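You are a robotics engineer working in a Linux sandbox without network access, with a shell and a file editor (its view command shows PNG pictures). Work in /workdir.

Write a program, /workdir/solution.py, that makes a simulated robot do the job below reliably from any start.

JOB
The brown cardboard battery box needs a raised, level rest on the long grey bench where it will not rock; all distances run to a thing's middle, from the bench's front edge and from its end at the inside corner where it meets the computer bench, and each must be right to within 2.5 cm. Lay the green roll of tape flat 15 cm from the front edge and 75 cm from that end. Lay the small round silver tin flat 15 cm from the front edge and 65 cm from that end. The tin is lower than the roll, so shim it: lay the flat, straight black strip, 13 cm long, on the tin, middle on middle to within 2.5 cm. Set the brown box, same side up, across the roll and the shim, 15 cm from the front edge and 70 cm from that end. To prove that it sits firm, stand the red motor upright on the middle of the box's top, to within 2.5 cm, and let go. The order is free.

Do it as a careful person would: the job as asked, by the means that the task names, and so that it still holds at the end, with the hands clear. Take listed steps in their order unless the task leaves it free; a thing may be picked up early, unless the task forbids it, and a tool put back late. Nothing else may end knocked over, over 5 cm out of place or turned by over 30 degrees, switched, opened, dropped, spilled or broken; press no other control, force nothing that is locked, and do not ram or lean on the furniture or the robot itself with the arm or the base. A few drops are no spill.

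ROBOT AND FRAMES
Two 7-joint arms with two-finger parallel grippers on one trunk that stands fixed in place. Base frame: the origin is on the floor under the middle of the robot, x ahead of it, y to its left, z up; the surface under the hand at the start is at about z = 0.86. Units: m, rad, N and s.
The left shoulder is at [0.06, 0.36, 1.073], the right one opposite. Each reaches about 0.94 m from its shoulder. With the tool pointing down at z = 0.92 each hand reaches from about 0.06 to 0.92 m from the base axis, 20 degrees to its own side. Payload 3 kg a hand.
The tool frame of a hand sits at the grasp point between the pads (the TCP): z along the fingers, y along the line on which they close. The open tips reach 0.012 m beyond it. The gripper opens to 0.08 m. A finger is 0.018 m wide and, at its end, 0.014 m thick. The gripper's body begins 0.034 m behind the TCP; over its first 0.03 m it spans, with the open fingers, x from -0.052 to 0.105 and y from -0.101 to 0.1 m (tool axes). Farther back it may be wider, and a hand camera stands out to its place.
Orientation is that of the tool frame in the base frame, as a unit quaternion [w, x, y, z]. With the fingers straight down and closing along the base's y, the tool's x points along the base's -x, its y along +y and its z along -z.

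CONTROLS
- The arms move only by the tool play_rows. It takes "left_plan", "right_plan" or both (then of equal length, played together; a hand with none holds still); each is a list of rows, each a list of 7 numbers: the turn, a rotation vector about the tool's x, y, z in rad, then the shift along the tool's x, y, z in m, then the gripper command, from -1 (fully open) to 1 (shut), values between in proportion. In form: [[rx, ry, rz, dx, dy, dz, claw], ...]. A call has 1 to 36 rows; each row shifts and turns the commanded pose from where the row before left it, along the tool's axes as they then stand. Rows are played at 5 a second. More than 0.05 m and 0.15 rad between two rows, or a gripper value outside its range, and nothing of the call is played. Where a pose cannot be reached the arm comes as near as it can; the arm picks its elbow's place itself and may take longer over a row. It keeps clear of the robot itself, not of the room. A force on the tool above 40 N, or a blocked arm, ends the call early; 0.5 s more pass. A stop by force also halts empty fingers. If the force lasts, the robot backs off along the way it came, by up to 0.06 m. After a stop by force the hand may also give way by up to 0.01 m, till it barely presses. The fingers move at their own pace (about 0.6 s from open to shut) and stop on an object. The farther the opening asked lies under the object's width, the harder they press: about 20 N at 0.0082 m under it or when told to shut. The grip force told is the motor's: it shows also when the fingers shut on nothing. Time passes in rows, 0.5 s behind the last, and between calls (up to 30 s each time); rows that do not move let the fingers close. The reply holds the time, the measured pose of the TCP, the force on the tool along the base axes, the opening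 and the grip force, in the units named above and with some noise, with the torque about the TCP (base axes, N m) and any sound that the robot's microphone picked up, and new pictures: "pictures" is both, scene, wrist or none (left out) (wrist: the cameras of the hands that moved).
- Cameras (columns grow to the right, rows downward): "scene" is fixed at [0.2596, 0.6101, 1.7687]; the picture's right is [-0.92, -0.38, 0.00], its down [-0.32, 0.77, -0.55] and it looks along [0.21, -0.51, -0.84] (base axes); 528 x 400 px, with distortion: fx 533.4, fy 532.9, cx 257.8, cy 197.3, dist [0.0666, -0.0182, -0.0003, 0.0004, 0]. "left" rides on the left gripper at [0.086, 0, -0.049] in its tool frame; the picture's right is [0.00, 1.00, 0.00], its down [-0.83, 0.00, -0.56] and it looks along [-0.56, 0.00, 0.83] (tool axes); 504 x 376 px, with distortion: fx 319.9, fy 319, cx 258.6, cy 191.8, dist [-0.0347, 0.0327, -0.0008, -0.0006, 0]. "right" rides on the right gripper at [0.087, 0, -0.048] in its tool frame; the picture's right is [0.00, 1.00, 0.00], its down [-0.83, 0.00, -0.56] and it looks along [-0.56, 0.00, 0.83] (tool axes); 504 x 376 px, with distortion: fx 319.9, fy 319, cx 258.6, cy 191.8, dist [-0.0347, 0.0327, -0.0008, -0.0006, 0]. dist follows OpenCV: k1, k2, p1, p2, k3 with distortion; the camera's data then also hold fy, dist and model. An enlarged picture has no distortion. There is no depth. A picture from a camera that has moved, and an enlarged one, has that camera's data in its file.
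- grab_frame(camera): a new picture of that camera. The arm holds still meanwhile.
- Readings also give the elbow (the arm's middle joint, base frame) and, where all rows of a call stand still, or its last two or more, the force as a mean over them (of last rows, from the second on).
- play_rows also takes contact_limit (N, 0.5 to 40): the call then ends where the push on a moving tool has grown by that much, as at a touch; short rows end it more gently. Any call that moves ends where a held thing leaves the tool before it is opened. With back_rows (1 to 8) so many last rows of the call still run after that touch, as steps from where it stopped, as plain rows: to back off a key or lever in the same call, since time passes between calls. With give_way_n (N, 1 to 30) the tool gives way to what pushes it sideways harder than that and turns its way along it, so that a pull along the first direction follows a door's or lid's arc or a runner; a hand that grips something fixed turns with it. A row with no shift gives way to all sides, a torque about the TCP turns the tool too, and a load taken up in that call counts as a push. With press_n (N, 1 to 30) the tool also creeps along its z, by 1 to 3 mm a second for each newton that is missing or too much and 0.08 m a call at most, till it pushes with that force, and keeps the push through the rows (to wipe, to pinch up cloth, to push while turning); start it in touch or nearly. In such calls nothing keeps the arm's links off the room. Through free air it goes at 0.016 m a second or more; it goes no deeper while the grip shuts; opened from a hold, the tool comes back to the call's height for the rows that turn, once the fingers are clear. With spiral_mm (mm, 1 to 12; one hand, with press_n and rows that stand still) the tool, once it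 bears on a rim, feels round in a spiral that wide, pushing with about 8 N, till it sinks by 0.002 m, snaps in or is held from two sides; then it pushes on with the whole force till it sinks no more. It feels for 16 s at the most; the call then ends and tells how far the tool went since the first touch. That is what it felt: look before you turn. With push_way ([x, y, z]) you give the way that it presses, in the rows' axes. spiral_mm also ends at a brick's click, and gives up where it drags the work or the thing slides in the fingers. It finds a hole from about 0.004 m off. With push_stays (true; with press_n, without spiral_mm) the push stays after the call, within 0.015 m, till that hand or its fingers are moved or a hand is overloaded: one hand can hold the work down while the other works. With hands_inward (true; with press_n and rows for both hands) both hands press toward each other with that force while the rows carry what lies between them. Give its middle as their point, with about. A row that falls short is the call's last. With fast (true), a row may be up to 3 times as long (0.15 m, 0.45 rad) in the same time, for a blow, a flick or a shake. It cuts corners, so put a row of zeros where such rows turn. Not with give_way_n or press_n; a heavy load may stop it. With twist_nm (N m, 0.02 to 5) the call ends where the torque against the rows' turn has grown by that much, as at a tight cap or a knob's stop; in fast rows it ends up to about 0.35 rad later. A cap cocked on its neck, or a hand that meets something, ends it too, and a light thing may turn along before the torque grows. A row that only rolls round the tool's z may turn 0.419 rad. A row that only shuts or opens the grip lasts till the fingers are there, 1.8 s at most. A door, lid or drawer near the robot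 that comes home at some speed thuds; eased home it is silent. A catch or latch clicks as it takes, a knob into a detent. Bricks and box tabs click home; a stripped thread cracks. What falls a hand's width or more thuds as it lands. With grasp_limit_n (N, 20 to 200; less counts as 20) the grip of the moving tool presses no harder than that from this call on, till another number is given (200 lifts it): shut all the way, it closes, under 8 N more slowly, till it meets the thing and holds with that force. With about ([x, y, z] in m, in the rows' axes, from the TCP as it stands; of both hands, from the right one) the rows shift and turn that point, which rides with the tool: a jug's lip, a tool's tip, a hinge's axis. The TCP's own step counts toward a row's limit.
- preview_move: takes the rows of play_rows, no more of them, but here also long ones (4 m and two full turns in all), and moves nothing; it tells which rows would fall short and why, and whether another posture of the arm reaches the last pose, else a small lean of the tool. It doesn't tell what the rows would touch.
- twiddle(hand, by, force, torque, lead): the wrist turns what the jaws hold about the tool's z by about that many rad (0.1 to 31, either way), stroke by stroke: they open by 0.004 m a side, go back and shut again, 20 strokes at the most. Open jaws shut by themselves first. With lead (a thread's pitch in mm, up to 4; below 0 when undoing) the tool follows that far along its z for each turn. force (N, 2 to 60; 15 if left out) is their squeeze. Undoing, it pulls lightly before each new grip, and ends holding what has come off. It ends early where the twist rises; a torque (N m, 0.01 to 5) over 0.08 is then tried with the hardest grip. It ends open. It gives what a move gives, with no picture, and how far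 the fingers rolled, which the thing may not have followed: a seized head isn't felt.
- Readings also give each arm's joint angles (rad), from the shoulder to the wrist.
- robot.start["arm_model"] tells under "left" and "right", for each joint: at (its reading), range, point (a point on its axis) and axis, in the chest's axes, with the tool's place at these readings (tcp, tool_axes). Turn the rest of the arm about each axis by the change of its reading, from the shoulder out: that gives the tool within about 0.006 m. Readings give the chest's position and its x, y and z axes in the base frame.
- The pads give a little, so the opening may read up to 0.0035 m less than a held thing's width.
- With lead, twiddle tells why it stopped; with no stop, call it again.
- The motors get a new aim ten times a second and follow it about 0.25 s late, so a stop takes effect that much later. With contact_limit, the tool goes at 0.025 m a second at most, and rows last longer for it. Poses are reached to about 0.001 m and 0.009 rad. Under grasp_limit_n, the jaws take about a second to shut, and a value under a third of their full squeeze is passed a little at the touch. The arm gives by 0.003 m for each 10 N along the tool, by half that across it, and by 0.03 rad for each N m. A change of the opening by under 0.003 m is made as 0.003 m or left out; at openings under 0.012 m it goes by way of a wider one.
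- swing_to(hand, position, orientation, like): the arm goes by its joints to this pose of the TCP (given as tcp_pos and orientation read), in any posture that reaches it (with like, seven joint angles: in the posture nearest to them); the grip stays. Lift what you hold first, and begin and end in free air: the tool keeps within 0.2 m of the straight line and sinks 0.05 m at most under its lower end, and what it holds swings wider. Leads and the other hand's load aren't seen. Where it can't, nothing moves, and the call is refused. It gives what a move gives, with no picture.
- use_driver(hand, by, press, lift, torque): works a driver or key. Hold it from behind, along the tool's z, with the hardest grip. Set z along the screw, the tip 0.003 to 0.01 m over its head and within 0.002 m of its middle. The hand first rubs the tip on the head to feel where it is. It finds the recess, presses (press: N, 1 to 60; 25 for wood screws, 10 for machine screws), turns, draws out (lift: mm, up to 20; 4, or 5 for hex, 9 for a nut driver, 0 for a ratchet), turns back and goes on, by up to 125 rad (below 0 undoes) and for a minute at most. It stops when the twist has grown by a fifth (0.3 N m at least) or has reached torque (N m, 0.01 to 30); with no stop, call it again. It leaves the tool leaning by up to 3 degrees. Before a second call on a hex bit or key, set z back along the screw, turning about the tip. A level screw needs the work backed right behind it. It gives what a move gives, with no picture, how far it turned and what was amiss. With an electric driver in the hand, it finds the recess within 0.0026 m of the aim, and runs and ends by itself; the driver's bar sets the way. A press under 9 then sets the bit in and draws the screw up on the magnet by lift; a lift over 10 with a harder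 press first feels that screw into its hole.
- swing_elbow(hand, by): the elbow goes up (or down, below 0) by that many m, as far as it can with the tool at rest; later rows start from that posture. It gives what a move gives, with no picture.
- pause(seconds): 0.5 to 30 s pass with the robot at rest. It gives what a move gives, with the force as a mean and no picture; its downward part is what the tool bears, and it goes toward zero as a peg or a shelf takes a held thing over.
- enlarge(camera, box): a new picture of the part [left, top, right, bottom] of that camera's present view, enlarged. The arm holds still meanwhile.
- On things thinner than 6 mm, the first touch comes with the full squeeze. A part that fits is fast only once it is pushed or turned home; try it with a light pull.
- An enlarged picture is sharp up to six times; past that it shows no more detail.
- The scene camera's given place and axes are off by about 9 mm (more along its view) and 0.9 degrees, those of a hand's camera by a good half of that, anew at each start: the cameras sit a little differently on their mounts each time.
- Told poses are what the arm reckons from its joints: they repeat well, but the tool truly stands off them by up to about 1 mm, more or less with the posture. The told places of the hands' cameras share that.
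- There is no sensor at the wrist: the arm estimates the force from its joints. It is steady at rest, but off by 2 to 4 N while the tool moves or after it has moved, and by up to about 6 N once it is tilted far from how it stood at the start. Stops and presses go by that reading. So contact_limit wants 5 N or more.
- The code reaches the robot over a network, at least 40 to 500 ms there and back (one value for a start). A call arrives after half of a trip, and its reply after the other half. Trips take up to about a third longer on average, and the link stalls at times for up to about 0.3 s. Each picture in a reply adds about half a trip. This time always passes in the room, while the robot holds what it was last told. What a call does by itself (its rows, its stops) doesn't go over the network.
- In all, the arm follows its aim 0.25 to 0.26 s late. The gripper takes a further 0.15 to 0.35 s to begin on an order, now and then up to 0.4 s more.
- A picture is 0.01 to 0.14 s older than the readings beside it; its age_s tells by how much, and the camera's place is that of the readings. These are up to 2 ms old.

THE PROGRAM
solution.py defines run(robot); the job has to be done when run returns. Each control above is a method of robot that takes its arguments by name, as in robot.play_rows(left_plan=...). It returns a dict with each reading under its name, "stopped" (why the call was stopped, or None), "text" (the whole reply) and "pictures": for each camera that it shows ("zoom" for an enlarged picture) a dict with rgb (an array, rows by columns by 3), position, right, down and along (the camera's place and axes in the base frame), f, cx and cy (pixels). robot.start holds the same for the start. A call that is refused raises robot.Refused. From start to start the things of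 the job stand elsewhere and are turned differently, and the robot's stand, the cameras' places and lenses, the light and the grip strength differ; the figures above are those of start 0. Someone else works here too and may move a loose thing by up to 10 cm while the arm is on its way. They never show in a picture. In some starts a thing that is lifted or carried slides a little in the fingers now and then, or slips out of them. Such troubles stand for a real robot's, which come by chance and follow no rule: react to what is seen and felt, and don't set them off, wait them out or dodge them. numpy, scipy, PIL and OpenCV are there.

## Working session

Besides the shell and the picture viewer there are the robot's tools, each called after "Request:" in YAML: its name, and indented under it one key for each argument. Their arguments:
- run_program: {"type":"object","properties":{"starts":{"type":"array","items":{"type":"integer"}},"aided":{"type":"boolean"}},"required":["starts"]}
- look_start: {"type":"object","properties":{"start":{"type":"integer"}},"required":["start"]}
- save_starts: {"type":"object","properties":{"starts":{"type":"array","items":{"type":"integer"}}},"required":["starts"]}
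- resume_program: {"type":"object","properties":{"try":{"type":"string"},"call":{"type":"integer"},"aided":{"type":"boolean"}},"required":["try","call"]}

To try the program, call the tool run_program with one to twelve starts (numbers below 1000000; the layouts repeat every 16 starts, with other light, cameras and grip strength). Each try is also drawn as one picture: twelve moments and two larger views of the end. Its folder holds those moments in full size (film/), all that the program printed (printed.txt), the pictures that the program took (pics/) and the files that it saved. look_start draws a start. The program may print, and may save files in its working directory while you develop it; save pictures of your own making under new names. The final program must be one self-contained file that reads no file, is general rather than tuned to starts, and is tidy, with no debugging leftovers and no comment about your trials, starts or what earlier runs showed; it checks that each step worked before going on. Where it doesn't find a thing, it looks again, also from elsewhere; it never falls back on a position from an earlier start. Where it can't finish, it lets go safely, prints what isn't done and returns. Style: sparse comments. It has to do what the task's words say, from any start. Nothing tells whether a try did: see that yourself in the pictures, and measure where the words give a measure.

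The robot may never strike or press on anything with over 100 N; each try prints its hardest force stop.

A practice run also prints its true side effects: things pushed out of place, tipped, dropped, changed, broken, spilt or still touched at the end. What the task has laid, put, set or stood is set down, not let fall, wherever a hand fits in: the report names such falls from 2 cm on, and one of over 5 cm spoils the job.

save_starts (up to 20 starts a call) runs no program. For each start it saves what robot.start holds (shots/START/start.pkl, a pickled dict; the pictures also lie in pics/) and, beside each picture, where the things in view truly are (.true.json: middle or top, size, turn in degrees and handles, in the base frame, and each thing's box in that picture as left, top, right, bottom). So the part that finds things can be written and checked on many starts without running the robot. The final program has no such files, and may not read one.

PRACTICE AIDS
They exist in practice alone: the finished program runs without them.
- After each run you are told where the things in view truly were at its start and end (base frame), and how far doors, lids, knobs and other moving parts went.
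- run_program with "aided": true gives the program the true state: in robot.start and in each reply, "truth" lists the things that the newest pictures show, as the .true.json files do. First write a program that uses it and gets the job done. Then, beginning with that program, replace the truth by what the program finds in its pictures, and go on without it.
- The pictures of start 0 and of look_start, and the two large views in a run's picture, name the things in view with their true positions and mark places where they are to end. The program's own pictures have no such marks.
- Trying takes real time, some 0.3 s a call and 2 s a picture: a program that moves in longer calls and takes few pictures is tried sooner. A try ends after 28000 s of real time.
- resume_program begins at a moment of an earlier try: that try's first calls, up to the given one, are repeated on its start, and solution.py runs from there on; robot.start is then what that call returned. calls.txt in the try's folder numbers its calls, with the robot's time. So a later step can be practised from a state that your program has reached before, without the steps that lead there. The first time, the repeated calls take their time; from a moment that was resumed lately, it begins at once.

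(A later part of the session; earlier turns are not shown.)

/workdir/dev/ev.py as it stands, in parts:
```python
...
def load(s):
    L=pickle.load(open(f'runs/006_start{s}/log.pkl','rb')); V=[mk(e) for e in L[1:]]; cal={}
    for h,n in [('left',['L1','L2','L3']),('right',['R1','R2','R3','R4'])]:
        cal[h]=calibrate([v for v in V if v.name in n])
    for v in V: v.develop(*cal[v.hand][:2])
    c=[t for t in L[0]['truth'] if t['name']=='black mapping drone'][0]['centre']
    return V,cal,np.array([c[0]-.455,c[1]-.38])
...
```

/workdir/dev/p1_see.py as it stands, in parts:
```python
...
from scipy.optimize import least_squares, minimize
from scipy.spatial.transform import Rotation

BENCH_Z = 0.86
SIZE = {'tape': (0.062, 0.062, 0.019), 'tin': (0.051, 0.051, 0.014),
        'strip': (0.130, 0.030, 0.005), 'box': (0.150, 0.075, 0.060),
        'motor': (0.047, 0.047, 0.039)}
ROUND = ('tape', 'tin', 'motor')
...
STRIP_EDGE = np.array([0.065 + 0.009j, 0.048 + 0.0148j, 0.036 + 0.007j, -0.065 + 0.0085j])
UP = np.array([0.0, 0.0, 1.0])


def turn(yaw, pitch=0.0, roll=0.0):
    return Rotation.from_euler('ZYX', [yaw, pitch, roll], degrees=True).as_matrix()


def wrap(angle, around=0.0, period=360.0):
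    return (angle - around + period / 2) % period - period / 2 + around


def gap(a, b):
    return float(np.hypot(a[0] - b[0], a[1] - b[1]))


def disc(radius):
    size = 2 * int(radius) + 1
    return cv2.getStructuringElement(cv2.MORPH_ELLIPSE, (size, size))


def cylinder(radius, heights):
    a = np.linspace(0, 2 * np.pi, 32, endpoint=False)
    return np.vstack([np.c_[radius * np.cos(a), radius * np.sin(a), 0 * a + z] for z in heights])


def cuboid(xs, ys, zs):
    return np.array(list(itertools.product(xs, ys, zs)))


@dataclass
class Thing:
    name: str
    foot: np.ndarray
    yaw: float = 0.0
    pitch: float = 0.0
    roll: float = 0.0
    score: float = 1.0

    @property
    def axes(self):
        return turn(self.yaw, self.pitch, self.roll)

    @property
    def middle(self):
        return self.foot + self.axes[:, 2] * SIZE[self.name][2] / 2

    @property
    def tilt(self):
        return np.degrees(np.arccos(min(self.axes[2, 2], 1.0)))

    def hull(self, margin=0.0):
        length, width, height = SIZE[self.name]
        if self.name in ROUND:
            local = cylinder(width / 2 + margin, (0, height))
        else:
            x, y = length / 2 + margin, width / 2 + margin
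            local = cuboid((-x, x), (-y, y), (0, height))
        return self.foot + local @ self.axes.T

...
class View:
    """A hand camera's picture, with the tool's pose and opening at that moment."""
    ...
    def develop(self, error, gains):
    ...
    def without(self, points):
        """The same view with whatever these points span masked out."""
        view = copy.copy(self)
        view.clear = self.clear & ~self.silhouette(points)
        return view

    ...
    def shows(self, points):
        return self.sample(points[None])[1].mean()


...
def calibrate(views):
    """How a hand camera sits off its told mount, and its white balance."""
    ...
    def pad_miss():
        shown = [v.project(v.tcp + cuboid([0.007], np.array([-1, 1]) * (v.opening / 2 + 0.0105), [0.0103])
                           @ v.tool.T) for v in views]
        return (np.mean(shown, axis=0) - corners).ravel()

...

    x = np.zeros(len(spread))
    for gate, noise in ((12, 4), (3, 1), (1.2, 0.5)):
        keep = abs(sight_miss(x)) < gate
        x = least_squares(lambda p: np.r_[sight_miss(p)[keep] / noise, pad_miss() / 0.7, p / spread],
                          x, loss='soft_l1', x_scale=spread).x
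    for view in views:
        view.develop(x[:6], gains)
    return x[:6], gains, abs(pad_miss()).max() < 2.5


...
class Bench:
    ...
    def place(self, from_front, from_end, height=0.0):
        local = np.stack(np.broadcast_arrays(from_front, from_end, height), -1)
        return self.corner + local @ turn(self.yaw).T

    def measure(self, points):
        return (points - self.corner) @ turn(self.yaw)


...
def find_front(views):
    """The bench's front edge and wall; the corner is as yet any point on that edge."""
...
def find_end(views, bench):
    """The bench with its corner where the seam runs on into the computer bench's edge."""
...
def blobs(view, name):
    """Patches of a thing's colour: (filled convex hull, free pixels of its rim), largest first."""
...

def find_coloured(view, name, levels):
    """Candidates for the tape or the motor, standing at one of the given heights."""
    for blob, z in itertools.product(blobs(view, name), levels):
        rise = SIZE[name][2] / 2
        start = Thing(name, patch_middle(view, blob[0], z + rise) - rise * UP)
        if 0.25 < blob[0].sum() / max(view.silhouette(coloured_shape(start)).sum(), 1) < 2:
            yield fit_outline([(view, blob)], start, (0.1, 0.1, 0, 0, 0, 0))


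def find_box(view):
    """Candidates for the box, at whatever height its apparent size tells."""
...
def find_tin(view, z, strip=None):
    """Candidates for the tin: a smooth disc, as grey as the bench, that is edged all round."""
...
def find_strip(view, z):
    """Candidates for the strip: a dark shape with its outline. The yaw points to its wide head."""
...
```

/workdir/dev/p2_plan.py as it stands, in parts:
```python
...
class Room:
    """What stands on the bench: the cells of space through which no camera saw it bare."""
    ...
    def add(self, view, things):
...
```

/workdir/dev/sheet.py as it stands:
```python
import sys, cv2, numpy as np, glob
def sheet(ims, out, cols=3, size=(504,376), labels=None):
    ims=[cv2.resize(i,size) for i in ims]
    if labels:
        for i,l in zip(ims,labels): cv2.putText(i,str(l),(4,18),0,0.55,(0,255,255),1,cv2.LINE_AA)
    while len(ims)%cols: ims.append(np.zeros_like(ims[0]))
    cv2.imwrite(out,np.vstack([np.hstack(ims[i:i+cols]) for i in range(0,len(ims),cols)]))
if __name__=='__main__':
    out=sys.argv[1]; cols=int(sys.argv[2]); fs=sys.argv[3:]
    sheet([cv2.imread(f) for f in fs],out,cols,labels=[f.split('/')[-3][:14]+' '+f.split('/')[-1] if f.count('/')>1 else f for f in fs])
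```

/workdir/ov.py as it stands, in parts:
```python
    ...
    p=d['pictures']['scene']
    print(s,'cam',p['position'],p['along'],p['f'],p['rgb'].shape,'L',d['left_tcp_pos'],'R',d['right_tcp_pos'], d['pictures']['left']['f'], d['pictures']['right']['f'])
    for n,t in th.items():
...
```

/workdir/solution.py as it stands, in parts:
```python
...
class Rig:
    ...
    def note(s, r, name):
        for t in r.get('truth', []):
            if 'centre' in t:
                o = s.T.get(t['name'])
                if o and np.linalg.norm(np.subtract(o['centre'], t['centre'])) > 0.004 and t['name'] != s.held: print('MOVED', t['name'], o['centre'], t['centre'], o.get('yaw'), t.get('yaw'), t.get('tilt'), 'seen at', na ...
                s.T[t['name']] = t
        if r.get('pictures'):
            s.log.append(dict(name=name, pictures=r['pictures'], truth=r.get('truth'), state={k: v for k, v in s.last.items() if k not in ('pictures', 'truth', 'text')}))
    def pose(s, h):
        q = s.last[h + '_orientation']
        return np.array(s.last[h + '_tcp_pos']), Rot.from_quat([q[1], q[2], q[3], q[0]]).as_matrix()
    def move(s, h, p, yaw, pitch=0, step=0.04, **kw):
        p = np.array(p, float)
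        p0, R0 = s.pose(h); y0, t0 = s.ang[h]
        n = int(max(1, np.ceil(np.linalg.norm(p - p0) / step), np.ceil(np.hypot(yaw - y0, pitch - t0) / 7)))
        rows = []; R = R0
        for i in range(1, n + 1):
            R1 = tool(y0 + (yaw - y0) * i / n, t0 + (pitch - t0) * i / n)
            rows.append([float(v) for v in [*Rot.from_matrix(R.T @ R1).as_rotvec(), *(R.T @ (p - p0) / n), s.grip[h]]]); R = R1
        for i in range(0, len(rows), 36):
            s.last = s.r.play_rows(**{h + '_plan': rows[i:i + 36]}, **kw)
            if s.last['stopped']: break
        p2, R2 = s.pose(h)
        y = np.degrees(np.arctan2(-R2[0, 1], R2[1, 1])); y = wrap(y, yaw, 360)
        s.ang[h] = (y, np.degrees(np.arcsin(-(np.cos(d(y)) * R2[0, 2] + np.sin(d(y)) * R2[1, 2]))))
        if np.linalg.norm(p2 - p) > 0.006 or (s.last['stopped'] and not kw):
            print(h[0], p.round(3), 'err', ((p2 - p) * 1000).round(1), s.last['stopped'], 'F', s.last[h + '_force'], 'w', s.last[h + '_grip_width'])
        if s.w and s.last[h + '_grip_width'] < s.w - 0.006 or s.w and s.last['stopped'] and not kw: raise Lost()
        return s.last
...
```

View /workdir/v.png

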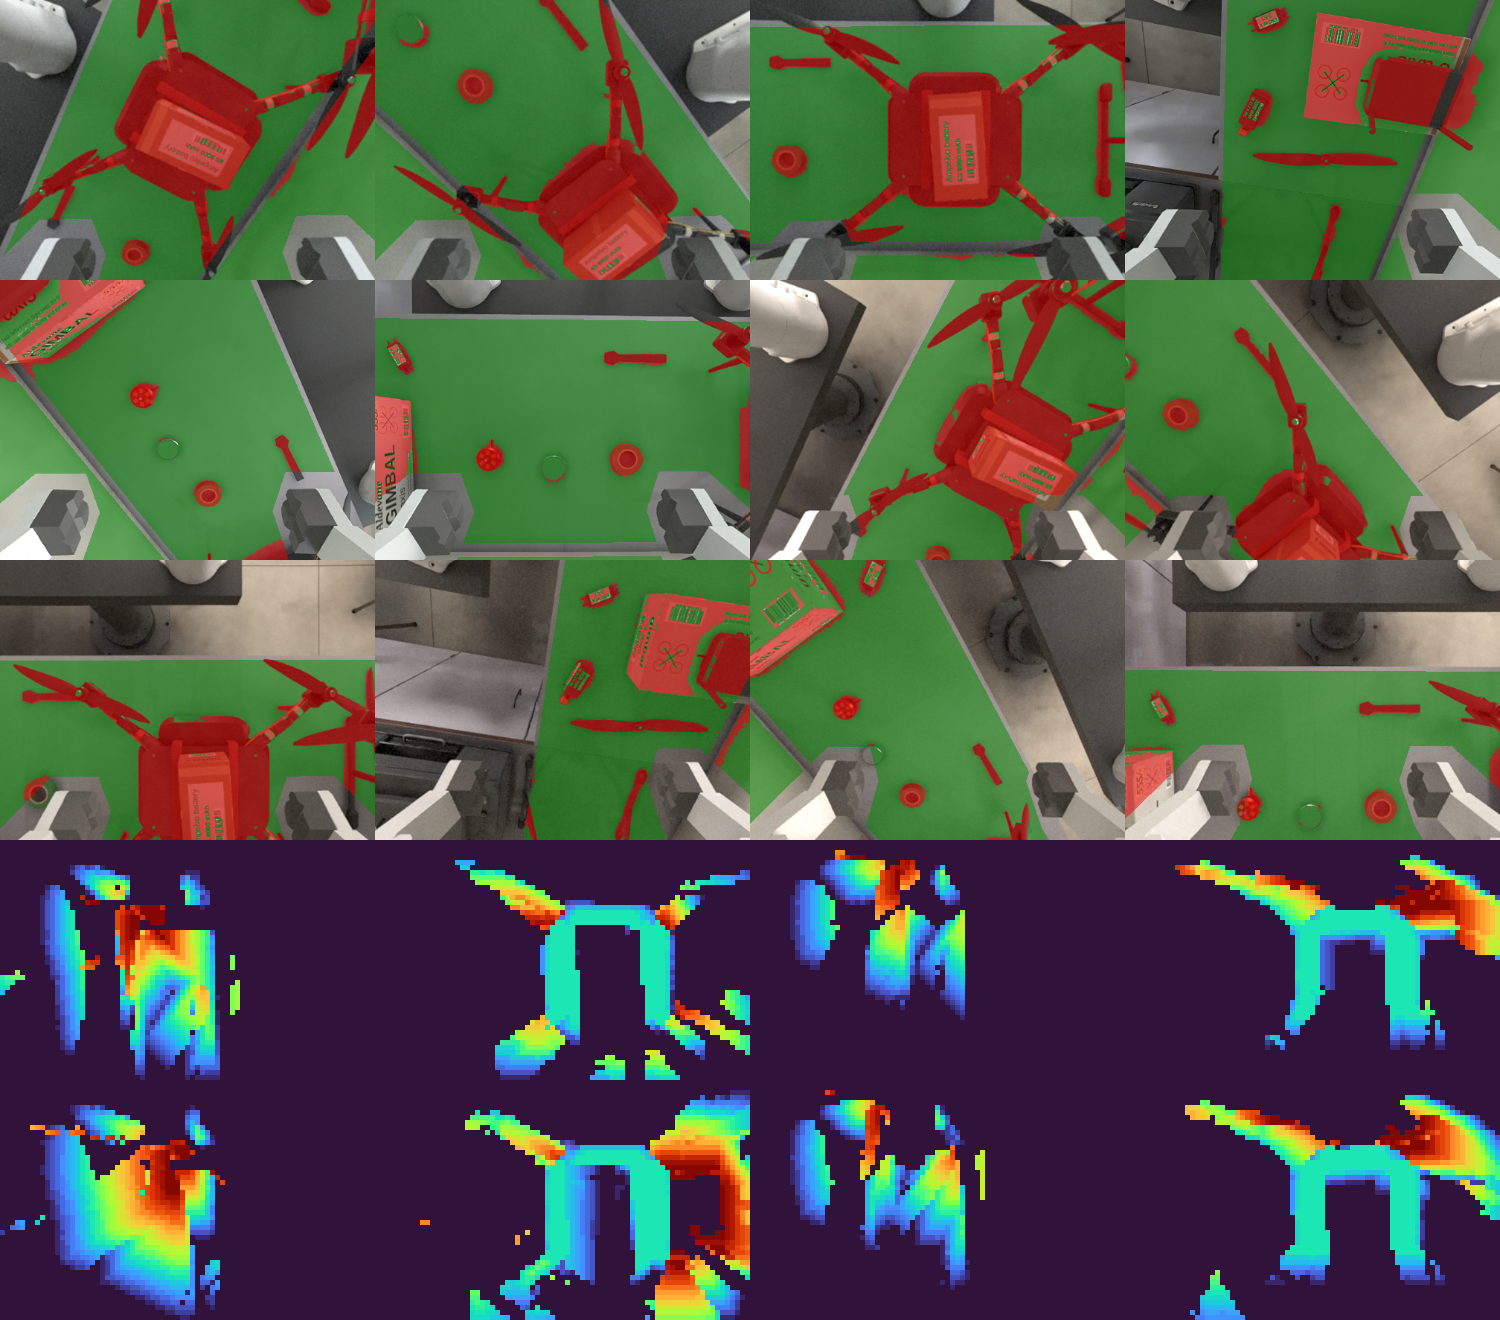

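```bash
cd /workdir && cat >> dev/p2_plan.py <<'EOF'


def tool_axes(pose):
    """A pose is x, y, z, yaw, pitch, roll; with no turn the fingers point down and close along y."""
    return turn(*pose[3:]) @ DOWN


def backed(pose, distance, sideways=0.0):
    return np.r_[pose[:3] + tool_axes(pose) @ (sideways, 0, -distance), pose[3:]]


def hand_parts(opening):
    """Blocks that run back along the tool: x from, x to, half width, front face's z, rounding."""
    return np.array([(-0.009, 0.009, opening / 2 + 0.018, 0.012, 0), (-0.022, 0.022, 0.104, -0.034, 0),
                     (-0.052, 0.105, 0.02, -0.034, 0), (0, 0, 0, -0.105, 0.046)])


def body_corners(pose):
    corners = [cuboid((a - r, b + r), (-half - r, half + r), (z, -0.3 if r else z))
               for a, b, half, z, r in hand_parts(0)[1:]]
    return pose[:3] + np.vstack(corners) @ tool_axes(pose).T


def offsets(points, pose, parts):
    """How far each point lies beside each part, and how far ahead of it."""
    x, y, z = ((points - pose[:3]) @ tool_axes(pose)).T
    low, high, half, face, rounding = parts.T[:, :, None]
    beside = np.hypot(np.maximum(np.maximum(low - x, x - high), 0), np.maximum(abs(y) - half, 0))
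    return np.maximum(beside - rounding, 0), z - face


def clearances(points, pose, parts):
    beside, ahead = offsets(points, pose, parts)
    return np.hypot(beside, np.maximum(ahead, 0)).min(0)


def near(points, place, radius):
    return points[np.hypot(*(points[:, :2] - place[:2]).T) < radius]


@dataclass(frozen=True)
class Hold:
    """The hand on a thing: spun about its upright axis, leaning, and shifted along it."""
    spin: float
    lean: float = 0.0
    shift: float = 0.0

    def pose(self, thing, arm):
        frame = thing.axes @ turn(self.spin)
        tool = frame @ turn(0, self.lean)
        height = GRIP_HEIGHT[thing.name] - 0.006 + 0.009 * abs(np.sin(np.radians(self.lean)))
        tcp = thing.foot + frame @ (self.shift, 0, height) + 0.006 * tool[:, 2]
        yaw, pitch, roll = Rotation.from_matrix(tool).as_euler('ZYX', degrees=True)
        return np.r_[tcp, wrap(yaw, arm.easy_yaw(tcp)), pitch, roll]
EOF
cat > dev/p3_job.py <<'EOF'


# ---------------------------------------------------------------- the arms

class Setback(Exception):
    """A step did not work; the job goes on from what can be seen."""


class Arm:
    def __init__(self, robot, side):
        self.robot, self.side = robot, side
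        self.sign = 1 if side == 'left' else -1
        self.shoulder = np.array(SHOULDER) * (1, self.sign, 1)
        self.rest = self.mirrored(REST)
        self.claw, self.camera = -1.0, None
        self.read(robot.start)

    def mirrored(self, pose):
        return np.array(pose, float) * (1, self.sign, 1, self.sign, 1, 1)

    def read(self, reply):
        tcp = np.array(reply[self.side + '_tcp_pos'], float)
        tool = Rotation.from_quat(np.roll(reply[self.side + '_orientation'], -1)).as_matrix()
        yaw, pitch, roll = Rotation.from_matrix(tool @ DOWN).as_euler('ZYX', degrees=True)
        self.pose = np.r_[tcp, wrap(yaw, self.easy_yaw(tcp)), pitch, roll]
        self.width = reply[self.side + '_grip_width']

    def easy_yaw(self, tcp):
        """The yaw at which the last joint is in the middle of its range."""
        x, y, _ = tcp - self.shoulder
        return np.degrees(np.arctan2(y, x)) - 45 * self.sign

    def stretch(self, pose):
        """From the wrist's middle to the shoulder."""
        axis = tool_axes(pose)[:, 2]
        line = self.shoulder - pose[:3] + 0.207 * axis
        across = line - (line @ axis) * axis
        return line - 0.088 * across / np.linalg.norm(across)

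    def reaches(self, pose):
        return (REACH[0] < np.linalg.norm(self.stretch(pose)) < REACH[1]
                and abs(pose[3] - self.easy_yaw(pose[:3])) < 150)

    def within_reach(self, pose):
        line = self.stretch(pose)
        return np.r_[pose[:3] + line * max(1 - REACH[1] / np.linalg.norm(line), 0), pose[3:]]

    def play(self, rows, **limits):
        plan = [[*map(float, row), self.claw] for row in rows]
        reply = self.robot.play_rows(**{self.side + '_plan': plan}, **limits)
        self.read(reply)
        return reply['stopped']

    def follow(self, path, pace, **limits):
        """Go through poses at about pace m a row; returns why the arm was stopped, if it was."""
        path = np.vstack([self.pose, path])
        steps = np.diff(path, axis=0)
        effort = np.maximum(np.linalg.norm(steps[:, :3], axis=1) / pace, abs(steps[:, 3:]).sum(1) / 7)
        effort = np.r_[0, np.cumsum(effort + 1e-9)]
        marks = np.linspace(0, effort[-1], int(np.ceil(effort[-1])) + 1)
        poses = np.array([np.interp(marks, effort, column) for column in path.T]).T
        rows = [np.r_[Rotation.from_matrix(tool_axes(a).T @ tool_axes(b)).as_rotvec(),
                      (b - a)[:3] @ tool_axes(a)] for a, b in zip(poses, poses[1:])]
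        for first in range(0, len(rows), 36):
            stopped = self.play(rows[first:first + 36], **limits)
            if stopped:
                return stopped
        return None

    def move(self, path, pace=0.04, **limits):
        stopped = self.follow(path, pace, **limits)
        miss = self.pose - np.atleast_2d(path)[-1]
        if stopped or np.linalg.norm(miss[:3]) > 0.01 or abs(miss[3:]).max() > 4:
            raise Setback(f'the {self.side} hand did not get there: {stopped or "it fell short"}')

    def jaws(self, opening):
        claw = float(np.clip(1 - opening / 0.04, -1, 1))
        if claw != self.claw:
            self.claw = claw
            self.play(np.zeros((3, 6)))

    def view(self, reply):
        view = View(reply['pictures'][self.side], self.pose[:3], tool_axes(self.pose), self.width)
        return view.develop(*self.camera) if self.camera else view

    def look(self):
        return self.view(self.robot.grab_frame(camera=self.side))


# ---------------------------------------------------------------- the job

@dataclass
class Plan:
    arm: Arm
    take: Hold
    leave: Hold
    cost: float


def apart(a, b):
    """The gap between two things as seen from above."""
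    return cKDTree(a.points()[:, :2]).query(b.points()[:, :2])[0].min()


def covers(upper, lower):
    return upper.foot[2] > lower.foot[2] + 0.004 and apart(upper, lower) < 0.005


class Job:
    def __init__(self, robot):
        self.robot = robot
        self.arms = [Arm(robot, 'left'), Arm(robot, 'right')]
        self.bench = self.room = None
        self.things, self.unsure, self.mishaps = {}, set(ORDER), []

    # -- getting to know the place

    def survey(self):
        views = []
        for shift in ((0, 0, 0), (-0.04, 0.03, 0.02), (0.02, -0.04, -0.02)):
            for arm in self.arms:
                views += self.tour(arm, [arm.mirrored(p) + (*shift, 0, 0, 0) for p in SURVEY])
            front = find_front(views)
            if front:
                for from_front, y, yaw in CORNER_LOOKS:
                    arm = self.arms[1]
                    arm.move(np.r_[front.place(from_front, y, 0.45) + shift, yaw, 5, 0])
                    views.append(arm.look())
                arm.move(arm.rest)
                self.bench = find_end(views, front)
            if self.bench:
                break
        else:
            raise Setback('the bench and its corner were not found')
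        for name in SEARCH_ORDER:
            found = [thing for view in views for thing in self.candidates(view, name)]
            if found and self.is_sure(max(found, key=lambda t: t.score)):
                self.things[name] = max(found, key=lambda t: t.score)
                self.unsure.discard(name)
        self.room = Room(self.bench)
        for view in views:
            self.room.add(view, self.things.values())

    def tour(self, arm, poses):
        """Pictures from several poses, from which the hand's camera is calibrated as well."""
        views = [arm.look()]
        arm.move(np.r_[poses[0][:3], arm.pose[3:]])
        for pose in poses:
            arm.move(pose)
            views.append(arm.look())
        arm.move(arm.rest)
        arm.camera = calibrate(views)
        return views

    def candidates(self, view, name):
        rests = [self.things[n] for n in RESTS_ON[name] if n in self.things]
        if name in self.things:
            rests = [r for r in rests if gap(r.foot, self.things[name].foot) < 0.2]
        for rest in [None, *rests]:
            z = rest.top if rest else BENCH_Z
            if name == 'tin':
                found = find_tin(view, z)
            elif name == 'strip':
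                found = find_strip(view, z)
            elif name == 'box':
                found = find_box(view)
            else:
                found = find_coloured(view, name, z)
            for thing in found:
                from_front, from_end, height = self.bench.measure(thing.foot)
                borne = rest.under(thing.foot, 0.005) if rest else not any(
                    r.under(thing.foot, -0.005) for r in rests)
                if (borne and 0 < from_front < self.bench.depth and from_end > 0
                        and -0.015 < height < 0.2 and view.shows(thing.points()) > 0.6):
                    yield thing

    @staticmethod
    def is_sure(thing, share=1.0):
        return thing.score > share * SURE[thing.name]

    def exposure(self, view, thing):
        for other in self.things.values():
            if other.top > thing.top + 0.002:
                view = view.without(other.hull())
        return view.shows(thing.points())

    def observe(self, arm, names):
        """Look, and note where these things are now or that they are not where they were."""
        view = arm.look()
        for name in (n for n in SEARCH_ORDER if n in names):
            last = self.things.get(name)
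            exposed = last is not None and self.exposure(view, last) > 0.6
            found = []
            for thing in self.candidates(view, name):
                away = gap(thing.foot, last.foot) if last else 0.1
                if away < 0.02:
                    fits = self.is_sure(thing, 0.6 if exposed else 1) and (exposed or name in self.unsure)
                else:
                    fits = self.is_sure(thing) and (away < 0.17 or name in self.unsure)
                if fits:
                    found.append(thing)
            if found:
                thing = self.things[name] = max(found, key=lambda t: t.score)
                if name == 'box' and last:
                    thing.face(last.yaw)
                self.unsure.discard(name)
            elif exposed:
                self.unsure.add(name)
        if view.at[2] > BENCH_Z + 0.2 and arm.pose[4] > -20:
            self.room.add(view, self.things.values())

    def search(self, name):
        """Look for a thing around where it was last, then all along the bench."""
        spots = [self.bench.place(0.25, from_end) for from_end in (0.75, 1.05, 0.45, 1.3)]
        spots = [self.things[name].foot] * (name in self.things) + spots
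        for spot, yaw in itertools.product(spots, (0, 70, -70)):
            arm = self.arms[0 if spot[1] > 0.1 else 1]
            tcp = np.r_[spot[:2], BENCH_Z + 0.33] - 0.05 * turn(yaw)[:, 0]
            self.go(arm, self.permitted(arm, np.r_[tcp, yaw, 10, 0]))
            self.observe(arm, ORDER)
            if name not in self.unsure:
                return True
        return False

    # -- planning

    def obstacles(self, without=None, above=0.0):
        things = [t.points() for t in self.things.values() if t.name != without]
        points = np.vstack([self.room.solid, *things])
        return points[points[:, 2] > above]

    def permitted(self, arm, pose):
        """The nearest pose that is within reach and keeps off the wall."""
        over = self.bench.measure(body_corners(pose))[:, 0].max() - (self.bench.depth - 0.035)
        return arm.within_reach(np.r_[pose[:3] - max(over, 0) * turn(self.bench.yaw)[:, 0], pose[3:]])

    def awkwardness(self, arm, hold, thing, points):
        pose = hold.pose(thing, arm)
        if not (arm.reaches(pose) and arm.reaches(backed(pose, 0.08))):
            return np.inf
        if body_corners(pose)[:, 2].min() < BENCH_Z + 0.005:
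            return np.inf
        room = clearances(points, pose, hand_parts(OPENING[thing.name]))
        crowding = np.linalg.norm(np.maximum(0.025 - room, 0)) / 0.01
        stretch = max(np.linalg.norm(arm.stretch(pose)) - 0.55, 0) * 8
        failed = sum(3 * np.exp(-(((pose - p) / (0.03, 0.03, 0.03, 30, 15, 15)) ** 2).sum())
                     for p in self.mishaps)
        return crowding + stretch + failed + 0.2 * (pose[3] / 90) ** 2

    def plan(self, thing, goal, arms):
        """The arm and the holds with most room at both ends, or None."""
        name, plans = thing.name, []
        spins = range(0, 360, 15) if name in ROUND else (0, 180)
        around = [near(np.vstack([self.obstacles(name, t.foot[2] + 0.003), self.room.wall]), t.foot, 0.3)
                  for t in (thing, goal)]
        for arm, lean, shift in itertools.product(arms, LEANS[name], SHIFTS.get(name, [0])):
            holds = [Hold(spin, lean, shift) for spin in spins]
            costs = [np.array([self.awkwardness(arm, hold, t, points) for hold in holds])
                     for t, points in zip((thing, goal), around)]
            yaws = [np.array([hold.pose(t, arm)[3] for hold in holds]) for t in (thing, goal)]
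            total = costs[0][:, None] + costs[1] + 0.15 * ((yaws[0][:, None] - yaws[1]) / 90) ** 2
            i, j = np.unravel_index(total.argmin(), total.shape)
            extra = LEAN_COST[name] * (lean / 15) ** 2 + 20 * abs(shift)
            plans.append(Plan(arm, holds[i], holds[j], total[i, j] + extra))
        best = min(plans, key=lambda plan: plan.cost)
        return best if np.isfinite(best.cost) else None

    def route(self, arm, end, load=None):
        """A way to a pose that rises over what is between; a load is kept low."""
        start, parts, margin = arm.pose, hand_parts(arm.width), 0.02 if load else 0.05
        if load:
            x, y, z = ((load.hull() - start[:3]) @ tool_axes(start)).T
            parts = np.vstack([parts, (x.min(), x.max(), abs(y).max(), z.max(), 0)])
        points = near(self.obstacles(load and load.name), (start + end) / 2, gap(start, end) / 2 + 0.3)
        margin = np.minimum.reduce([clearances(points, pose, parts) - 0.003 for pose in (start, end)]
                                   + [np.full(len(points), margin)])
        share = np.linspace(0, 1, int(max(gap(start, end) / 0.015, abs(end - start)[3:].max() / 4)) + 2)
        falloff = abs(share[:, None] - share) * gap(start, end) * 1.5
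        routes = []
        for begin, finish in ((0, 1), (0.5, 1), (0, 0.5)):
            turned = np.clip((share - begin) / (finish - begin), 0, 1)
            path = start + (end - start) * np.repeat(np.c_[share, turned], 3, axis=1)
            lowest = min(start[2], end[2]) - path[:, 2] if load else 0 * share
            lowest[[0, -1]] = 0
            rises = []
            for pose, low in zip(path, lowest):
                beside, ahead = offsets(points, pose, parts)
                rises.append((margin - ahead)[beside < margin].max(initial=low))
            rises = (np.array(rises) - falloff).max(1)
            routes.append((rises.mean() + 0.002 * len(routes), list(map(backed, path, rises))))
        return [self.permitted(arm, pose) for pose in min(routes, key=lambda r: r[0])[1]] + [end]

    def free_spot(self, thing):
        """Somewhere near on the bare bench, clear of the rest, that both hands reach."""
        spots = self.bench.place(*np.mgrid[0.1:self.bench.depth - 0.1:0.02, 0.4:1.2:0.02]).reshape(-1, 3)
        taken = np.vstack([self.obstacles(thing.name), *(self.goal(n).points() for n in ORDER[:4])])
        room = cKDTree(taken[:, :2]).query(spots[:, :2])[0] - SIZE[thing.name][0] / 2
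        far = np.max([np.hypot(*(spots - arm.shoulder)[:, :2].T) for arm in self.arms], axis=0)
        cost = (np.hypot(*(spots - thing.foot)[:, :2].T) + 20 * np.maximum(0.04 - room, 0)
                + 3 * np.maximum(far - 0.7, 0))
        return Thing(thing.name, spots[cost.argmin()], thing.yaw)

    # -- what is to be done

    def goal(self, name):
        if name in PLACES:
            height = SIZE['tape'][2] if name == 'box' else 0.0
            return Thing(name, self.bench.place(*PLACES[name], height), self.bench.yaw + 90 * (name == 'box'))
        base = RESTS_ON[name][0]
        base = self.things[base] if self.is_done(base) else self.goal(base)
        return Thing(name, np.r_[base.foot[:2], base.top], self.bench.yaw)

    def is_done(self, name):
        if name in self.unsure:
            return False
        thing, goal = self.things[name], self.goal(name)
        square = name in ROUND or abs(wrap(thing.yaw - goal.yaw, 0, 180)) < 15
        return (gap(thing.foot, goal.foot) < TOLERANCE and abs(thing.foot[2] - goal.foot[2]) < 0.007
                and square and thing.tilt < 5)

    def undone(self):
        return list(itertools.dropwhile(self.is_done, ORDER))

    def next_move(self, name):
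        """The thing to move for this one's sake, and where to."""
        thing, goal = self.things[name], self.goal(name)
        later = [self.things[n] for n in ORDER[ORDER.index(name) + 1:] if n in self.things]
        blockers = [t for t in later if t.top > goal.foot[2] - 0.002 and apart(t, goal) < 0.012]
        first = blockers[-1] if blockers else thing
        while upper := [t for t in self.things.values() if covers(t, first)]:
            first = upper[0]
        return first, goal if first is thing else self.free_spot(first)

    # -- moving things

    def go(self, arm, pose):
        for other in self.arms:
            if other is not arm:
                self.park(other)
        arm.move(self.route(arm, pose))

    def park(self, arm):
        if np.linalg.norm(arm.pose[:3] - arm.rest[:3]) > 0.02:
            arm.move(self.route(arm, arm.rest))

    def lookout(self, arm, pose):
        """Back from a grasp, high enough to clear everything and see all around the thing."""
        pose = backed(pose, 0.17, 0.055)
        beside, ahead = offsets(near(self.obstacles(), pose, 0.3), pose, hand_parts(0.08))
        rise = (0.02 - ahead)[beside < 0.01].max(initial=0)
        return self.permitted(arm, backed(pose, min(rise, 0.1)))

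    def withdraw(self, arm):
        """Back out along the fingers, then open wide."""
        top = self.permitted(arm, backed(arm.pose, max(BENCH_Z + 0.18 - arm.pose[2], 0.08)))
        arm.follow([backed(arm.pose, 0.05), top], 0.02)
        arm.jaws(0.08)

    def confirm(self, arm, name, leeway):
        last = self.things[name]
        self.observe(arm, [name])
        if name in self.unsure or gap(self.things[name].foot, last.foot) > leeway:
            raise Setback(f'the {name} is not where it was')
        return self.things[name]

    def grasp(self, plan, name):
        arm, thing = plan.arm, self.things[name]
        hover = thing.top + 0.035 - plan.take.pose(thing, arm)[2]
        pose = plan.take.pose(thing, arm)
        self.go(arm, self.permitted(arm, backed(pose, 0.16)))
        arm.jaws(OPENING[name])
        self.feel_towards(arm, [self.permitted(arm, backed(pose, 0.08)), backed(pose, hover)], 0.02, pose)
        thing = self.confirm(arm, name, 0.015)
        pose = plan.take.pose(thing, arm)
        arm.move(backed(pose, hover - 0.02), 0.01)
        self.feel_towards(arm, [pose], 0.004, pose)
        arm.jaws(0)
        if not WIDTH[name][0] < arm.width < WIDTH[name][1]:
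            self.mishaps.append(pose)
            self.unsure.add(name)
            width = arm.width
            arm.jaws(OPENING[name])
            raise Setback(f'the fingers closed to {width:.3f} m on the {name}')

    def feel_towards(self, arm, path, pace, aim):
        arm.follow(path, pace, contact_limit=TOUCH)
        if np.linalg.norm(arm.pose[:3] - path[-1][:3]) > 0.004:
            self.mishaps.append(aim)
            raise Setback(f'the {arm.side} hand met something on its way down')

    def carry(self, arm, held, pose):
        """Lift a held thing, take it over to a pose and lower it until it touches."""
        name, start, width = held.name, arm.pose, arm.width
        inside = (held.foot - start[:3]) @ tool_axes(start)
        try:
            arm.move(backed(start, LIFT), 0.012)
            lifted = replace(held, foot=held.foot + arm.pose[:3] - start[:3])
            arm.move(self.route(arm, backed(pose, LIFT), lifted), 0.025)
            arm.move(backed(pose, 0.012), 0.012)
            if arm.width < width - 0.006:
                raise Setback(f'the {name} slipped')
            arm.follow(pose - (0, 0, 0.03, 0, 0, 0), 0.002, contact_limit=TOUCH)
        finally:
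            foot = arm.pose[:3] + tool_axes(arm.pose) @ inside
            self.things[name] = replace(held, foot=foot, yaw=held.yaw + arm.pose[3] - start[3])
            self.unsure.add(name)

    def transfer(self, thing, goal):
        name = thing.name
        plan = self.plan(thing, goal, self.arms)
        if plan is None:
            goal = self.free_spot(thing)
            plan = self.plan(thing, goal, self.arms)
        if plan is None:
            raise Setback(f'the {name} is out of reach')
        arm = plan.arm
        self.go(arm, self.lookout(arm, plan.take.pose(thing, arm)))
        thing = self.confirm(arm, name, 0.03)
        plan = self.plan(thing, goal, [arm]) or plan
        try:
            self.grasp(plan, name)
            self.carry(arm, self.things[name], plan.leave.pose(goal, arm))
        finally:
            if arm.claw > 0.9:
                self.let_go(arm, name)
            self.withdraw(arm)
        felt = self.things[name].foot[2]
        self.things[name] = replace(goal, foot=np.r_[goal.foot[:2], felt])
        if felt < goal.foot[2] - 0.008:
            self.unsure.update(ORDER[:ORDER.index(name)])
        self.go(arm, self.lookout(arm, plan.leave.pose(goal, arm)))
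        self.observe(arm, ORDER[:ORDER.index(name) + 1])

    def let_go(self, arm, name):
        arm.jaws(min(arm.width + 0.012, 0.08))

    def work(self):
        for _ in range(ATTEMPTS):
            todo = self.undone()
            if not todo:
                return
            try:
                if todo[0] in self.unsure:
                    if not self.search(todo[0]):
                        print(f'The {todo[0]} cannot be found.')
                        return
                else:
                    self.transfer(*self.next_move(todo[0]))
            except Setback as setback:
                print(f'Trying again: {setback}.')


def run(robot):
    job = Job(robot)
    try:
        job.survey()
        job.work()
        for arm in job.arms:
            job.park(arm)
    except (Setback, robot.Refused) as reason:
        print(f'Giving up: {reason}.')
    todo = job.undone()
    print('Not done: ' + ', '.join(todo) + '.' if todo else 'The job is done.')
EOF
python - <<'EOF'
s=open('/workdir/dev/p1_see.py').read()
s=s.replace("from scipy.spatial.transform import Rotation","from scipy.spatial import cKDTree\nfrom scipy.spatial.transform import Rotation")
s=s.replace("UP = np.array([0.0, 0.0, 1.0])\n","""UP = np.array([0.0, 0.0, 1.0])
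DOWN = np.diag([-1.0, 1.0, -1.0])

ORDER = ('tape', 'tin', 'strip', 'box', 'motor')
SEARCH_ORDER = ('box', 'tape', 'tin', 'strip', 'motor')
PLACES = {'tape': (0.15, 0.75), 'tin': (0.15, 0.65), 'box': (0.15, 0.70)}
RESTS_ON = {'tape': ('tin',), 'tin': ('tape',), 'strip': ('tin', 'tape'), 'box': (), 'motor': ('box',)}
TOLERANCE = 0.012
SURE = {'tape': 0.8, 'tin': 0.38, 'strip': 0.6, 'box': 0.92, 'motor': 0.74}

GRIP_HEIGHT = {'tape': 0.016, 'tin': 0.015, 'strip': 0.0125, 'box': 0.04, 'motor': 0.022}
OPENING = {'tape': 0.08, 'tin': 0.08, 'strip': 0.048, 'box': 0.08, 'motor': 0.08}
WIDTH = {'tape': (0.056, 0.066), 'tin': (0.046, 0.055), 'strip': (0.01, 0.034), 'box': (0.069, 0.0785),
         'motor': (0.04, 0.052)}
LEANS = {'tape': (0, 15, 30, -12), 'tin': (0, 15, 30, -12), 'strip': (0, 12, -12), 'box': (0,),
         'motor': (0, 15, 30, -12)}
LEAN_COST = {'tape': 0.7, 'tin': 0.7, 'strip': 3.0, 'box': 0.0, 'motor': 0.7}
SHIFTS = {'strip': (0, -0.023, 0.023)}
LIFT = 0.035
TOUCH = 6
ATTEMPTS = 24

SHOULDER = (0.06, 0.36, 1.073)
REACH = (0.22, 0.69)
REST = (0.38, 0.42, 1.29, 0, 0, 0)
SURVEY = ((0.46, 0.30, 1.31, 0, 15, 0), (0.32, 0.14, 1.29, 0, 12, 0), (0.40, 0.19, 1.29, 50, 20, 0),
          (0.45, 0.40, 1.30, -60, 20, 0))
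CORNER_LOOKS = ((0.14, -0.52, -90), (0.02, -0.58, -75))
""")
s=s.replace("""    @property
    def tilt(self):""","""    @property
    def top(self):
        return self.hull()[:, 2].max()

    @property
    def tilt(self):""")
s=s.replace("""    def hull(self, margin=0.0):""","""    def face(self, yaw):
        \"\"\"Describe a thing whose ends are alike by the heading nearer to yaw.\"\"\"
        if abs(wrap(self.yaw - yaw)) > 90:
            self.yaw, self.pitch, self.roll = self.yaw + 180, -self.pitch, -self.roll

    def under(self, point, margin):
        x, y, _ = (point - self.foot) @ self.axes
        length, width, _ = SIZE[self.name]
        if self.name in ROUND:
            return np.hypot(x, y) < width / 2 + margin
        return max(abs(x) - length / 2, abs(y) - width / 2) < margin

    def hull(self, margin=0.0):""")
s=s.replace("""def find_coloured(view, name, levels):
    \"\"\"Candidates for the tape or the motor, standing at one of the given heights.\"\"\"
    for blob, z in itertools.product(blobs(view, name), levels):""","""def find_coloured(view, name, z):
    \"\"\"Candidates for the tape or the motor, standing at height z.\"\"\"
    for blob in blobs(view, name):""")
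s=s.replace("    return x[:6], gains, abs(pad_miss()).max() < 2.5","    return x[:6], gains")
open('/workdir/dev/p1_see.py','w').write(s)
EOF
cat dev/p1_see.py dev/p2_plan.py dev/p3_job.py > dev/main.py
cat > dev/tail.py <<'EOF'


import pickle as _pickle, time as _time, traceback as _tb, builtins as _b
_run = run


class _Log:
    def __init__(s, robot):
        s.r, s.start, s.Refused, s.log, s.n = robot, robot.start, robot.Refused, [('start', {}, robot.start)], 0
        s.t = 0

    def __getattr__(s, name):
        def call(**kw):
            r = getattr(s.r, name)(**kw)
            s.n += 1
            s.log.append((name, kw, r))
            s.t = r.get('time_s', s.t)
            if r.get('stopped') and not ('contact_limit' in kw and 'as much as was asked' in r['stopped']):
                h = 'left' if 'left_plan' in kw else 'right'
                print('STOP', s.n, h, r['stopped'][:45], r[h + '_tcp_pos'], r[h + '_force'], r[h + '_grip_width'])
            return r
        return call


def run(robot):
    g = _Log(robot)
    old = Job.plan
    said = set()

    def plan(self, thing, goal, arms):
        p = old(self, thing, goal, arms)
        if p and len(arms) == 1:
            a, b = p.take.pose(thing, p.arm), p.leave.pose(goal, p.arm)
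            notes.append('#%d %s %s y%.0f>%.0f l%d s%d c%.1f' % (g.n, thing.name, p.arm.side[0], a[3], b[3], p.take.lean, p.take.shift * 1000, p.cost))
        return p
    notes = []
    Job.plan = plan
    try:
        _run(g)
    except Exception:
        _tb.print_exc()
    finally:
        Job.plan = old
        print(' | '.join(notes), 't=%.0f' % g.t)
        _pickle.dump(g.log, open('log.pkl', 'wb'))
EOF
cat > mk.sh <<'EOF'
#!/bin/sh
cd /workdir && cat dev/main.py dev/tail.py > solution.py && python -m py_compile solution.py && python -m pyflakes dev/main.py 2>/dev/null; wc -l dev/main.py
EOF
chmod +x mk.sh; ./mk.sh
```

```text
1128 dev/main.py
```

Request:
run_program:
  starts: [0,12]
  aided: true

```text
start 0: the program ran to its end; ended at 241 s after 116 calls; force stops 0; side effects: none; picture: runs/007_start0/film.png
truly, at the start (base frame, m): insulating tape middle [0.5, 0.03, 0.869], turned 180.0 degrees; solder paste tin middle [0.52, -0.12, 0.867], turned 180.0 degrees; frame arm middle [0.29, 0.05, 0.862], turned -90.0 degrees; battery box middle [0.465, 0.38, 1.01], turned -176.0 degrees; brushless motor middle [0.492, -0.25, 0.879], turned 180.0 degrees; black mapping drone second propeller middle [0.62, 0.18, 1.001], turned to 0.0 degrees (shut 0.0, open 360.0); black mapping drone first propeller middle [0.29, 0.18, 1.001], turned to -0.0 degrees (shut 0.0, open 360.0); black mapping drone middle [0.455, 0.38, 0.927], turned 180.0 degrees; grey inspection drone first propeller middle [0.575, 0.585, 1.12], turned to 0.0 degrees (shut 0.0, open 360.0); telemetry radio middle [0.56, -0.513, 1.02], turned 180.0 degrees; grey inspection drone fourth propeller middle [0.335, 0.585, 1.12], turned to 0.0 degrees (shut 0.0,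 open 360.0); gimbal box middle [0.51, -0.5, 0.915], turned -178.0 degrees; black mapping drone third propeller middle [0.62, 0.58, 1.001], turned to 0.0 degrees (shut 0.0, open 360.0)
truly, at the end (base frame, m): insulating tape middle [0.351, -0.077, 0.87], turned -180.0 degrees; solder paste tin middle [0.348, -0.175, 0.867], turned 179.0 degrees; frame arm middle [0.349, -0.175, 0.876], turned 0.0 degrees; battery box middle [0.351, -0.128, 0.909], turned 90.0 degrees; brushless motor middle [0.343, -0.132, 0.958], turned -135.0 degrees; grey inspection drone fourth propeller middle [0.335, 0.585, 1.12], turned to 0.0 degrees (shut 0.0, open 360.0); grey inspection drone first propeller middle [0.575, 0.585, 1.12], turned to 0.0 degrees (shut 0.0, open 360.0); telemetry radio middle [0.56, -0.513, 1.02], turned 180.0 degrees; black mapping drone middle [0.455, 0.38, 0.927], turned 180.0 degrees; gimbal box middle [0.51, -0.5, 0.915], turned -178.0 degrees; black mapping drone third propeller middle [0.62, 0.58, 1.001], turned to 0.0 degrees (shut 0.0, open 360.0); speed controller middle [0.29, -0.44, 0.865], turned -150.0 degrees; grey inspection drone middle [0.455, 0.785, 0.986], turned -90.0 degrees; black mapping drone second propeller middle [0.62, 0.18, 1.001], turned to 0.0 degrees (shut 0.0, open 360.0)
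truly, parts that move: black mapping drone second propeller turns from 0 (shut) to 360 (open) degrees: 0 at the start, 0 to 0 on the way, 0 at the end; black mapping drone first propeller turns from 0 (shut) to 360 (open) degrees: -0 at the start, -0 to -0 on the way, 0 at the end; grey inspection drone first propeller turns from 0 (shut) to 360 (open) degrees: 0 at the start, 0 to 0 on the way, 0 at the end; grey inspection drone fourth propeller turns from 0 (shut) to 360 (open) degrees: 0 at the start, 0 to 0 on the way, 0 at the end; black mapping drone third propeller turns from 0 (shut) to 360 (open) degrees: 0 at the start, 0 to 0 on the way, 0 at the end; black mapping drone fourth propeller turns from 0 (shut) to 360 (open) degrees: -0 at the start, -0 to -0 on the way, -0 at the end; copier copy button slides from 0 (shut) to 4 (open) mm: -0 at the start, -0 to -0 on the way, -0 at the end
The job is done.
#29 tape l y-0>-0 l0 s0 c0.0 | #46 tin l y-45>-45 l-12 s0 c0.5 | #64 strip r y90>180 l-12 s0 c9.1 | #83 box l y4>-90 l0 s0 c0.4 | #100 motor r y-75>-30 l-12 s0 c0.6 t=241

start 12: the program ran to its end; ended at 277 s after 136 calls; force stops 0; side effects: none; picture: runs/007_start12/film.png
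truly, at the start (base frame, m): insulating tape middle [0.65, -0.02, 0.869], turned 180.0 degrees; drone bench top [0.59, 0.6, 0.86], turned 180.0 degrees; solder paste tin middle [0.67, -0.17, 0.867], turned 180.0 degrees; frame arm middle [0.44, 0.0, 0.862], turned -90.0 degrees; battery box middle [0.615, 0.33, 1.01], turned -176.0 degrees; brushless motor middle [0.642, -0.3, 0.879], turned 180.0 degrees; black mapping drone first propeller middle [0.44, 0.13, 1.001], turned to -0.0 degrees (shut 0.0, open 360.0); black mapping drone middle [0.605, 0.33, 0.927], turned 180.0 degrees; grey inspection drone fourth propeller middle [0.485, 0.535, 1.12], turned to 0.0 degrees (shut 0.0, open 360.0); black mapping drone second propeller middle [0.77, 0.13, 1.001], turned to 0.0 degrees (shut 0.0, open 360.0); black mapping drone fourth propeller middle [0.44, 0.53, 1.001], turned to -0.0 degrees (shut 0.0, open 360.0); grey inspection drone first propeller middle [0.725, 0.535, 1.12], turned to 0.0 degrees (shut 0.0, open 360.0)
truly, at the end (base frame, m): insulating tape middle [0.496, -0.129, 0.87], turned 134.0 degrees; drone bench top [0.59, 0.6, 0.86], turned 180.0 degrees; solder paste tin middle [0.498, -0.23, 0.867], turned -165.0 degrees; frame arm middle [0.499, -0.232, 0.876], turned -178.0 degrees; battery box middle [0.5, -0.179, 0.909], turned 90.0 degrees; brushless motor middle [0.492, -0.181, 0.958], turned -134.0 degrees; grey inspection drone fourth propeller middle [0.485, 0.535, 1.12], turned to 0.0 degrees (shut 0.0, open 360.0); black mapping drone fourth propeller middle [0.44, 0.53, 1.001], turned to -0.0 degrees (shut 0.0, open 360.0); grey inspection drone first propeller middle [0.725, 0.535, 1.12], turned to 0.0 degrees (shut 0.0,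 open 360.0); black mapping drone first propeller middle [0.44, 0.13, 1.001], turned to -0.0 degrees (shut 0.0, open 360.0); speed controller middle [0.44, -0.49, 0.865], turned -150.0 degrees; black mapping drone middle [0.605, 0.33, 0.927], turned 180.0 degrees
truly, parts that move: black mapping drone first propeller turns from 0 (shut) to 360 (open) degrees: -0 at the start, -0 to -0 on the way, -0 at the end; grey inspection drone fourth propeller turns from 0 (shut) to 360 (open) degrees: 0 at the start, 0 to 0 on the way, 0 at the end; black mapping drone second propeller turns from 0 (shut) to 360 (open) degrees: 0 at the start, 0 to 0 on the way, -0 at the end; black mapping drone fourth propeller turns from 0 (shut) to 360 (open) degrees: -0 at the start, -0 to -0 on the way, -0 at the end; grey inspection drone first propeller turns from 0 (shut) to 360 (open) degrees: 0 at the start, 0 to 0 on the way, 0 at the end; black mapping drone third propeller turns from 0 (shut) to 360 (open) degrees: 0 at the start, 0 to 0 on the way, -0 at the end
Trying again: the tape is not where it was.
STOP 113 right stopped in row 1 (right hand): the held thing [0.6472, -0.2924, 0.9189] [0.2, 1.1, 0.3] 0.0092
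Trying again: the right hand did not get there: stopped in row 1 (right hand): the held thing left the tool; the commanded pose is now the measured one.
The job is done.
#29 tape r y0>-0 l0 s0 c0.3 | #35 tape r y45>-0 l-12 s0 c1.1 | #52 tin r y30>45 l0 s0 c0.1 | #69 strip r y90>-0 l0 s-23 c3.2 | #88 box l y4>-90 l0 s0 c0.8 | #105 motor r y-90>-45 l0 s0 c0.3 | #120 motor r y-75>-30 l-12 s0 c0.6 t=277
```

```bash
cd /workdir && cat > dev/replay.py <<'EOF'
"""Replays a logged try offline: the program gets the logged replies while its calls match in kind."""
import sys,pickle,time; sys.path.insert(0,'/workdir/dev')
import numpy as np, cv2
import main as M
from sheet import sheet
NAMES={'tape':'insulating tape','tin':'solder paste tin','strip':'frame arm','box':'battery box','motor':'brushless motor'}
class End(BaseException): pass
class Fake:
    class Refused(Exception): pass
    def __init__(s,run,upto=10**9):
        s.log=pickle.load(open(f'/workdir/runs/{run}/log.pkl','rb')); s.start=s.log[0][2]; s.n=0; s.upto=upto
    def __getattr__(s,name):
        def call(**kw):
            s.n+=1
            if s.n>=len(s.log) or s.n>s.upto or s.log[s.n][0]!=name: raise End(s.n)
            return s.log[s.n][2]
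        return call
def replay(run,upto=10**9):
    r=Fake(run,upto); j=M.Job(r)
    try: j.survey(); j.work()
    except End as e: pass
    return j,r
def views(run,job=None):
    """All views of a log, with call number and truth."""
    log=pickle.load(open(f'/workdir/runs/{run}/log.pkl','rb')); out=[]; st=log[0][2]
    for n,(name,kw,r) in enumerate(log):
        if 'left_tcp_pos' in r: st=r
        if name=='grab_frame':
            h=kw['camera']; v=M.View(r['pictures'][h],np.array(st[h+'_tcp_pos']),M.Rotation.from_quat(np.roll(st[h+'_orientation'],-1)).as_matrix(),st[h+'_grip_width'])
            v.n,v.hand=n,h; v.truth={k:t for k,nm in NAMES.items() for t in r.get('truth',[]) if t['name']==nm}
            if job: v.develop(*job.arms[h=='right'].camera)
            out.append(v)
    return out
def heightmap(room,k=5):
    solid=~room.free&(room.hits>=2); H=(solid*(np.arange(solid.shape[2])+1)).max(2)
    return cv2.resize(cv2.applyColorMap((H*7.9).astype(np.uint8),cv2.COLORMAP_TURBO),None,fx=k,fy=k,interpolation=0)
EOF
cat > t4.py <<'EOF'
import sys; sys.path.insert(0,'dev')
from replay import *
maps=[]
for run in ['007_start0','007_start12']:
    t=time.time(); j,r=replay(run,27); print(time.time()-t, j.bench, {k:round(t.score,2) for k,t in j.things.items()}); m=heightmap(j.room)
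    t=time.time(); j,r=replay(run); print(time.time()-t,r.n); maps.append(np.hstack([m[:230],heightmap(j.room)[:230]]))
V=views('007_start12')[:12]
sheet([v.raw[...,::-1].copy() for v in V],'v.png',4,(375,280),[v.n for v in V])
cv2.imwrite('v.png',np.vstack([cv2.imread('v.png')]+maps))
EOF
python t4.py
```

```text
55.20246624946594 Bench(corner=array([ 0.19837028, -0.82716653,  0.86      ]), yaw=np.float64(-0.1), depth=0.5009822298181812) {'box': np.float64(0.98), 'tape': np.float64(0.98), 'tin': np.float64(0.66), 'strip': np.float64(0.75), 'motor': np.float64(0.9)}
67.22260046005249 115
58.27603554725647 Bench(corner=array([ 0.34718355, -0.87911694,  0.86      ]), yaw=np.float64(-0.1), depth=0.49998928232460804) {'box': np.float64(0.98), 'tape': np.float64(0.97), 'tin': np.float64(0.59), 'strip': np.float64(0.72), 'motor': np.float64(0.81)}
Trying again: the tape is not where it was.
Trying again: the right hand did not get there: stopped in row 1 (right hand): the held thing left the tool; the commanded pose is now the measured one.
69.8556079864502 135
```

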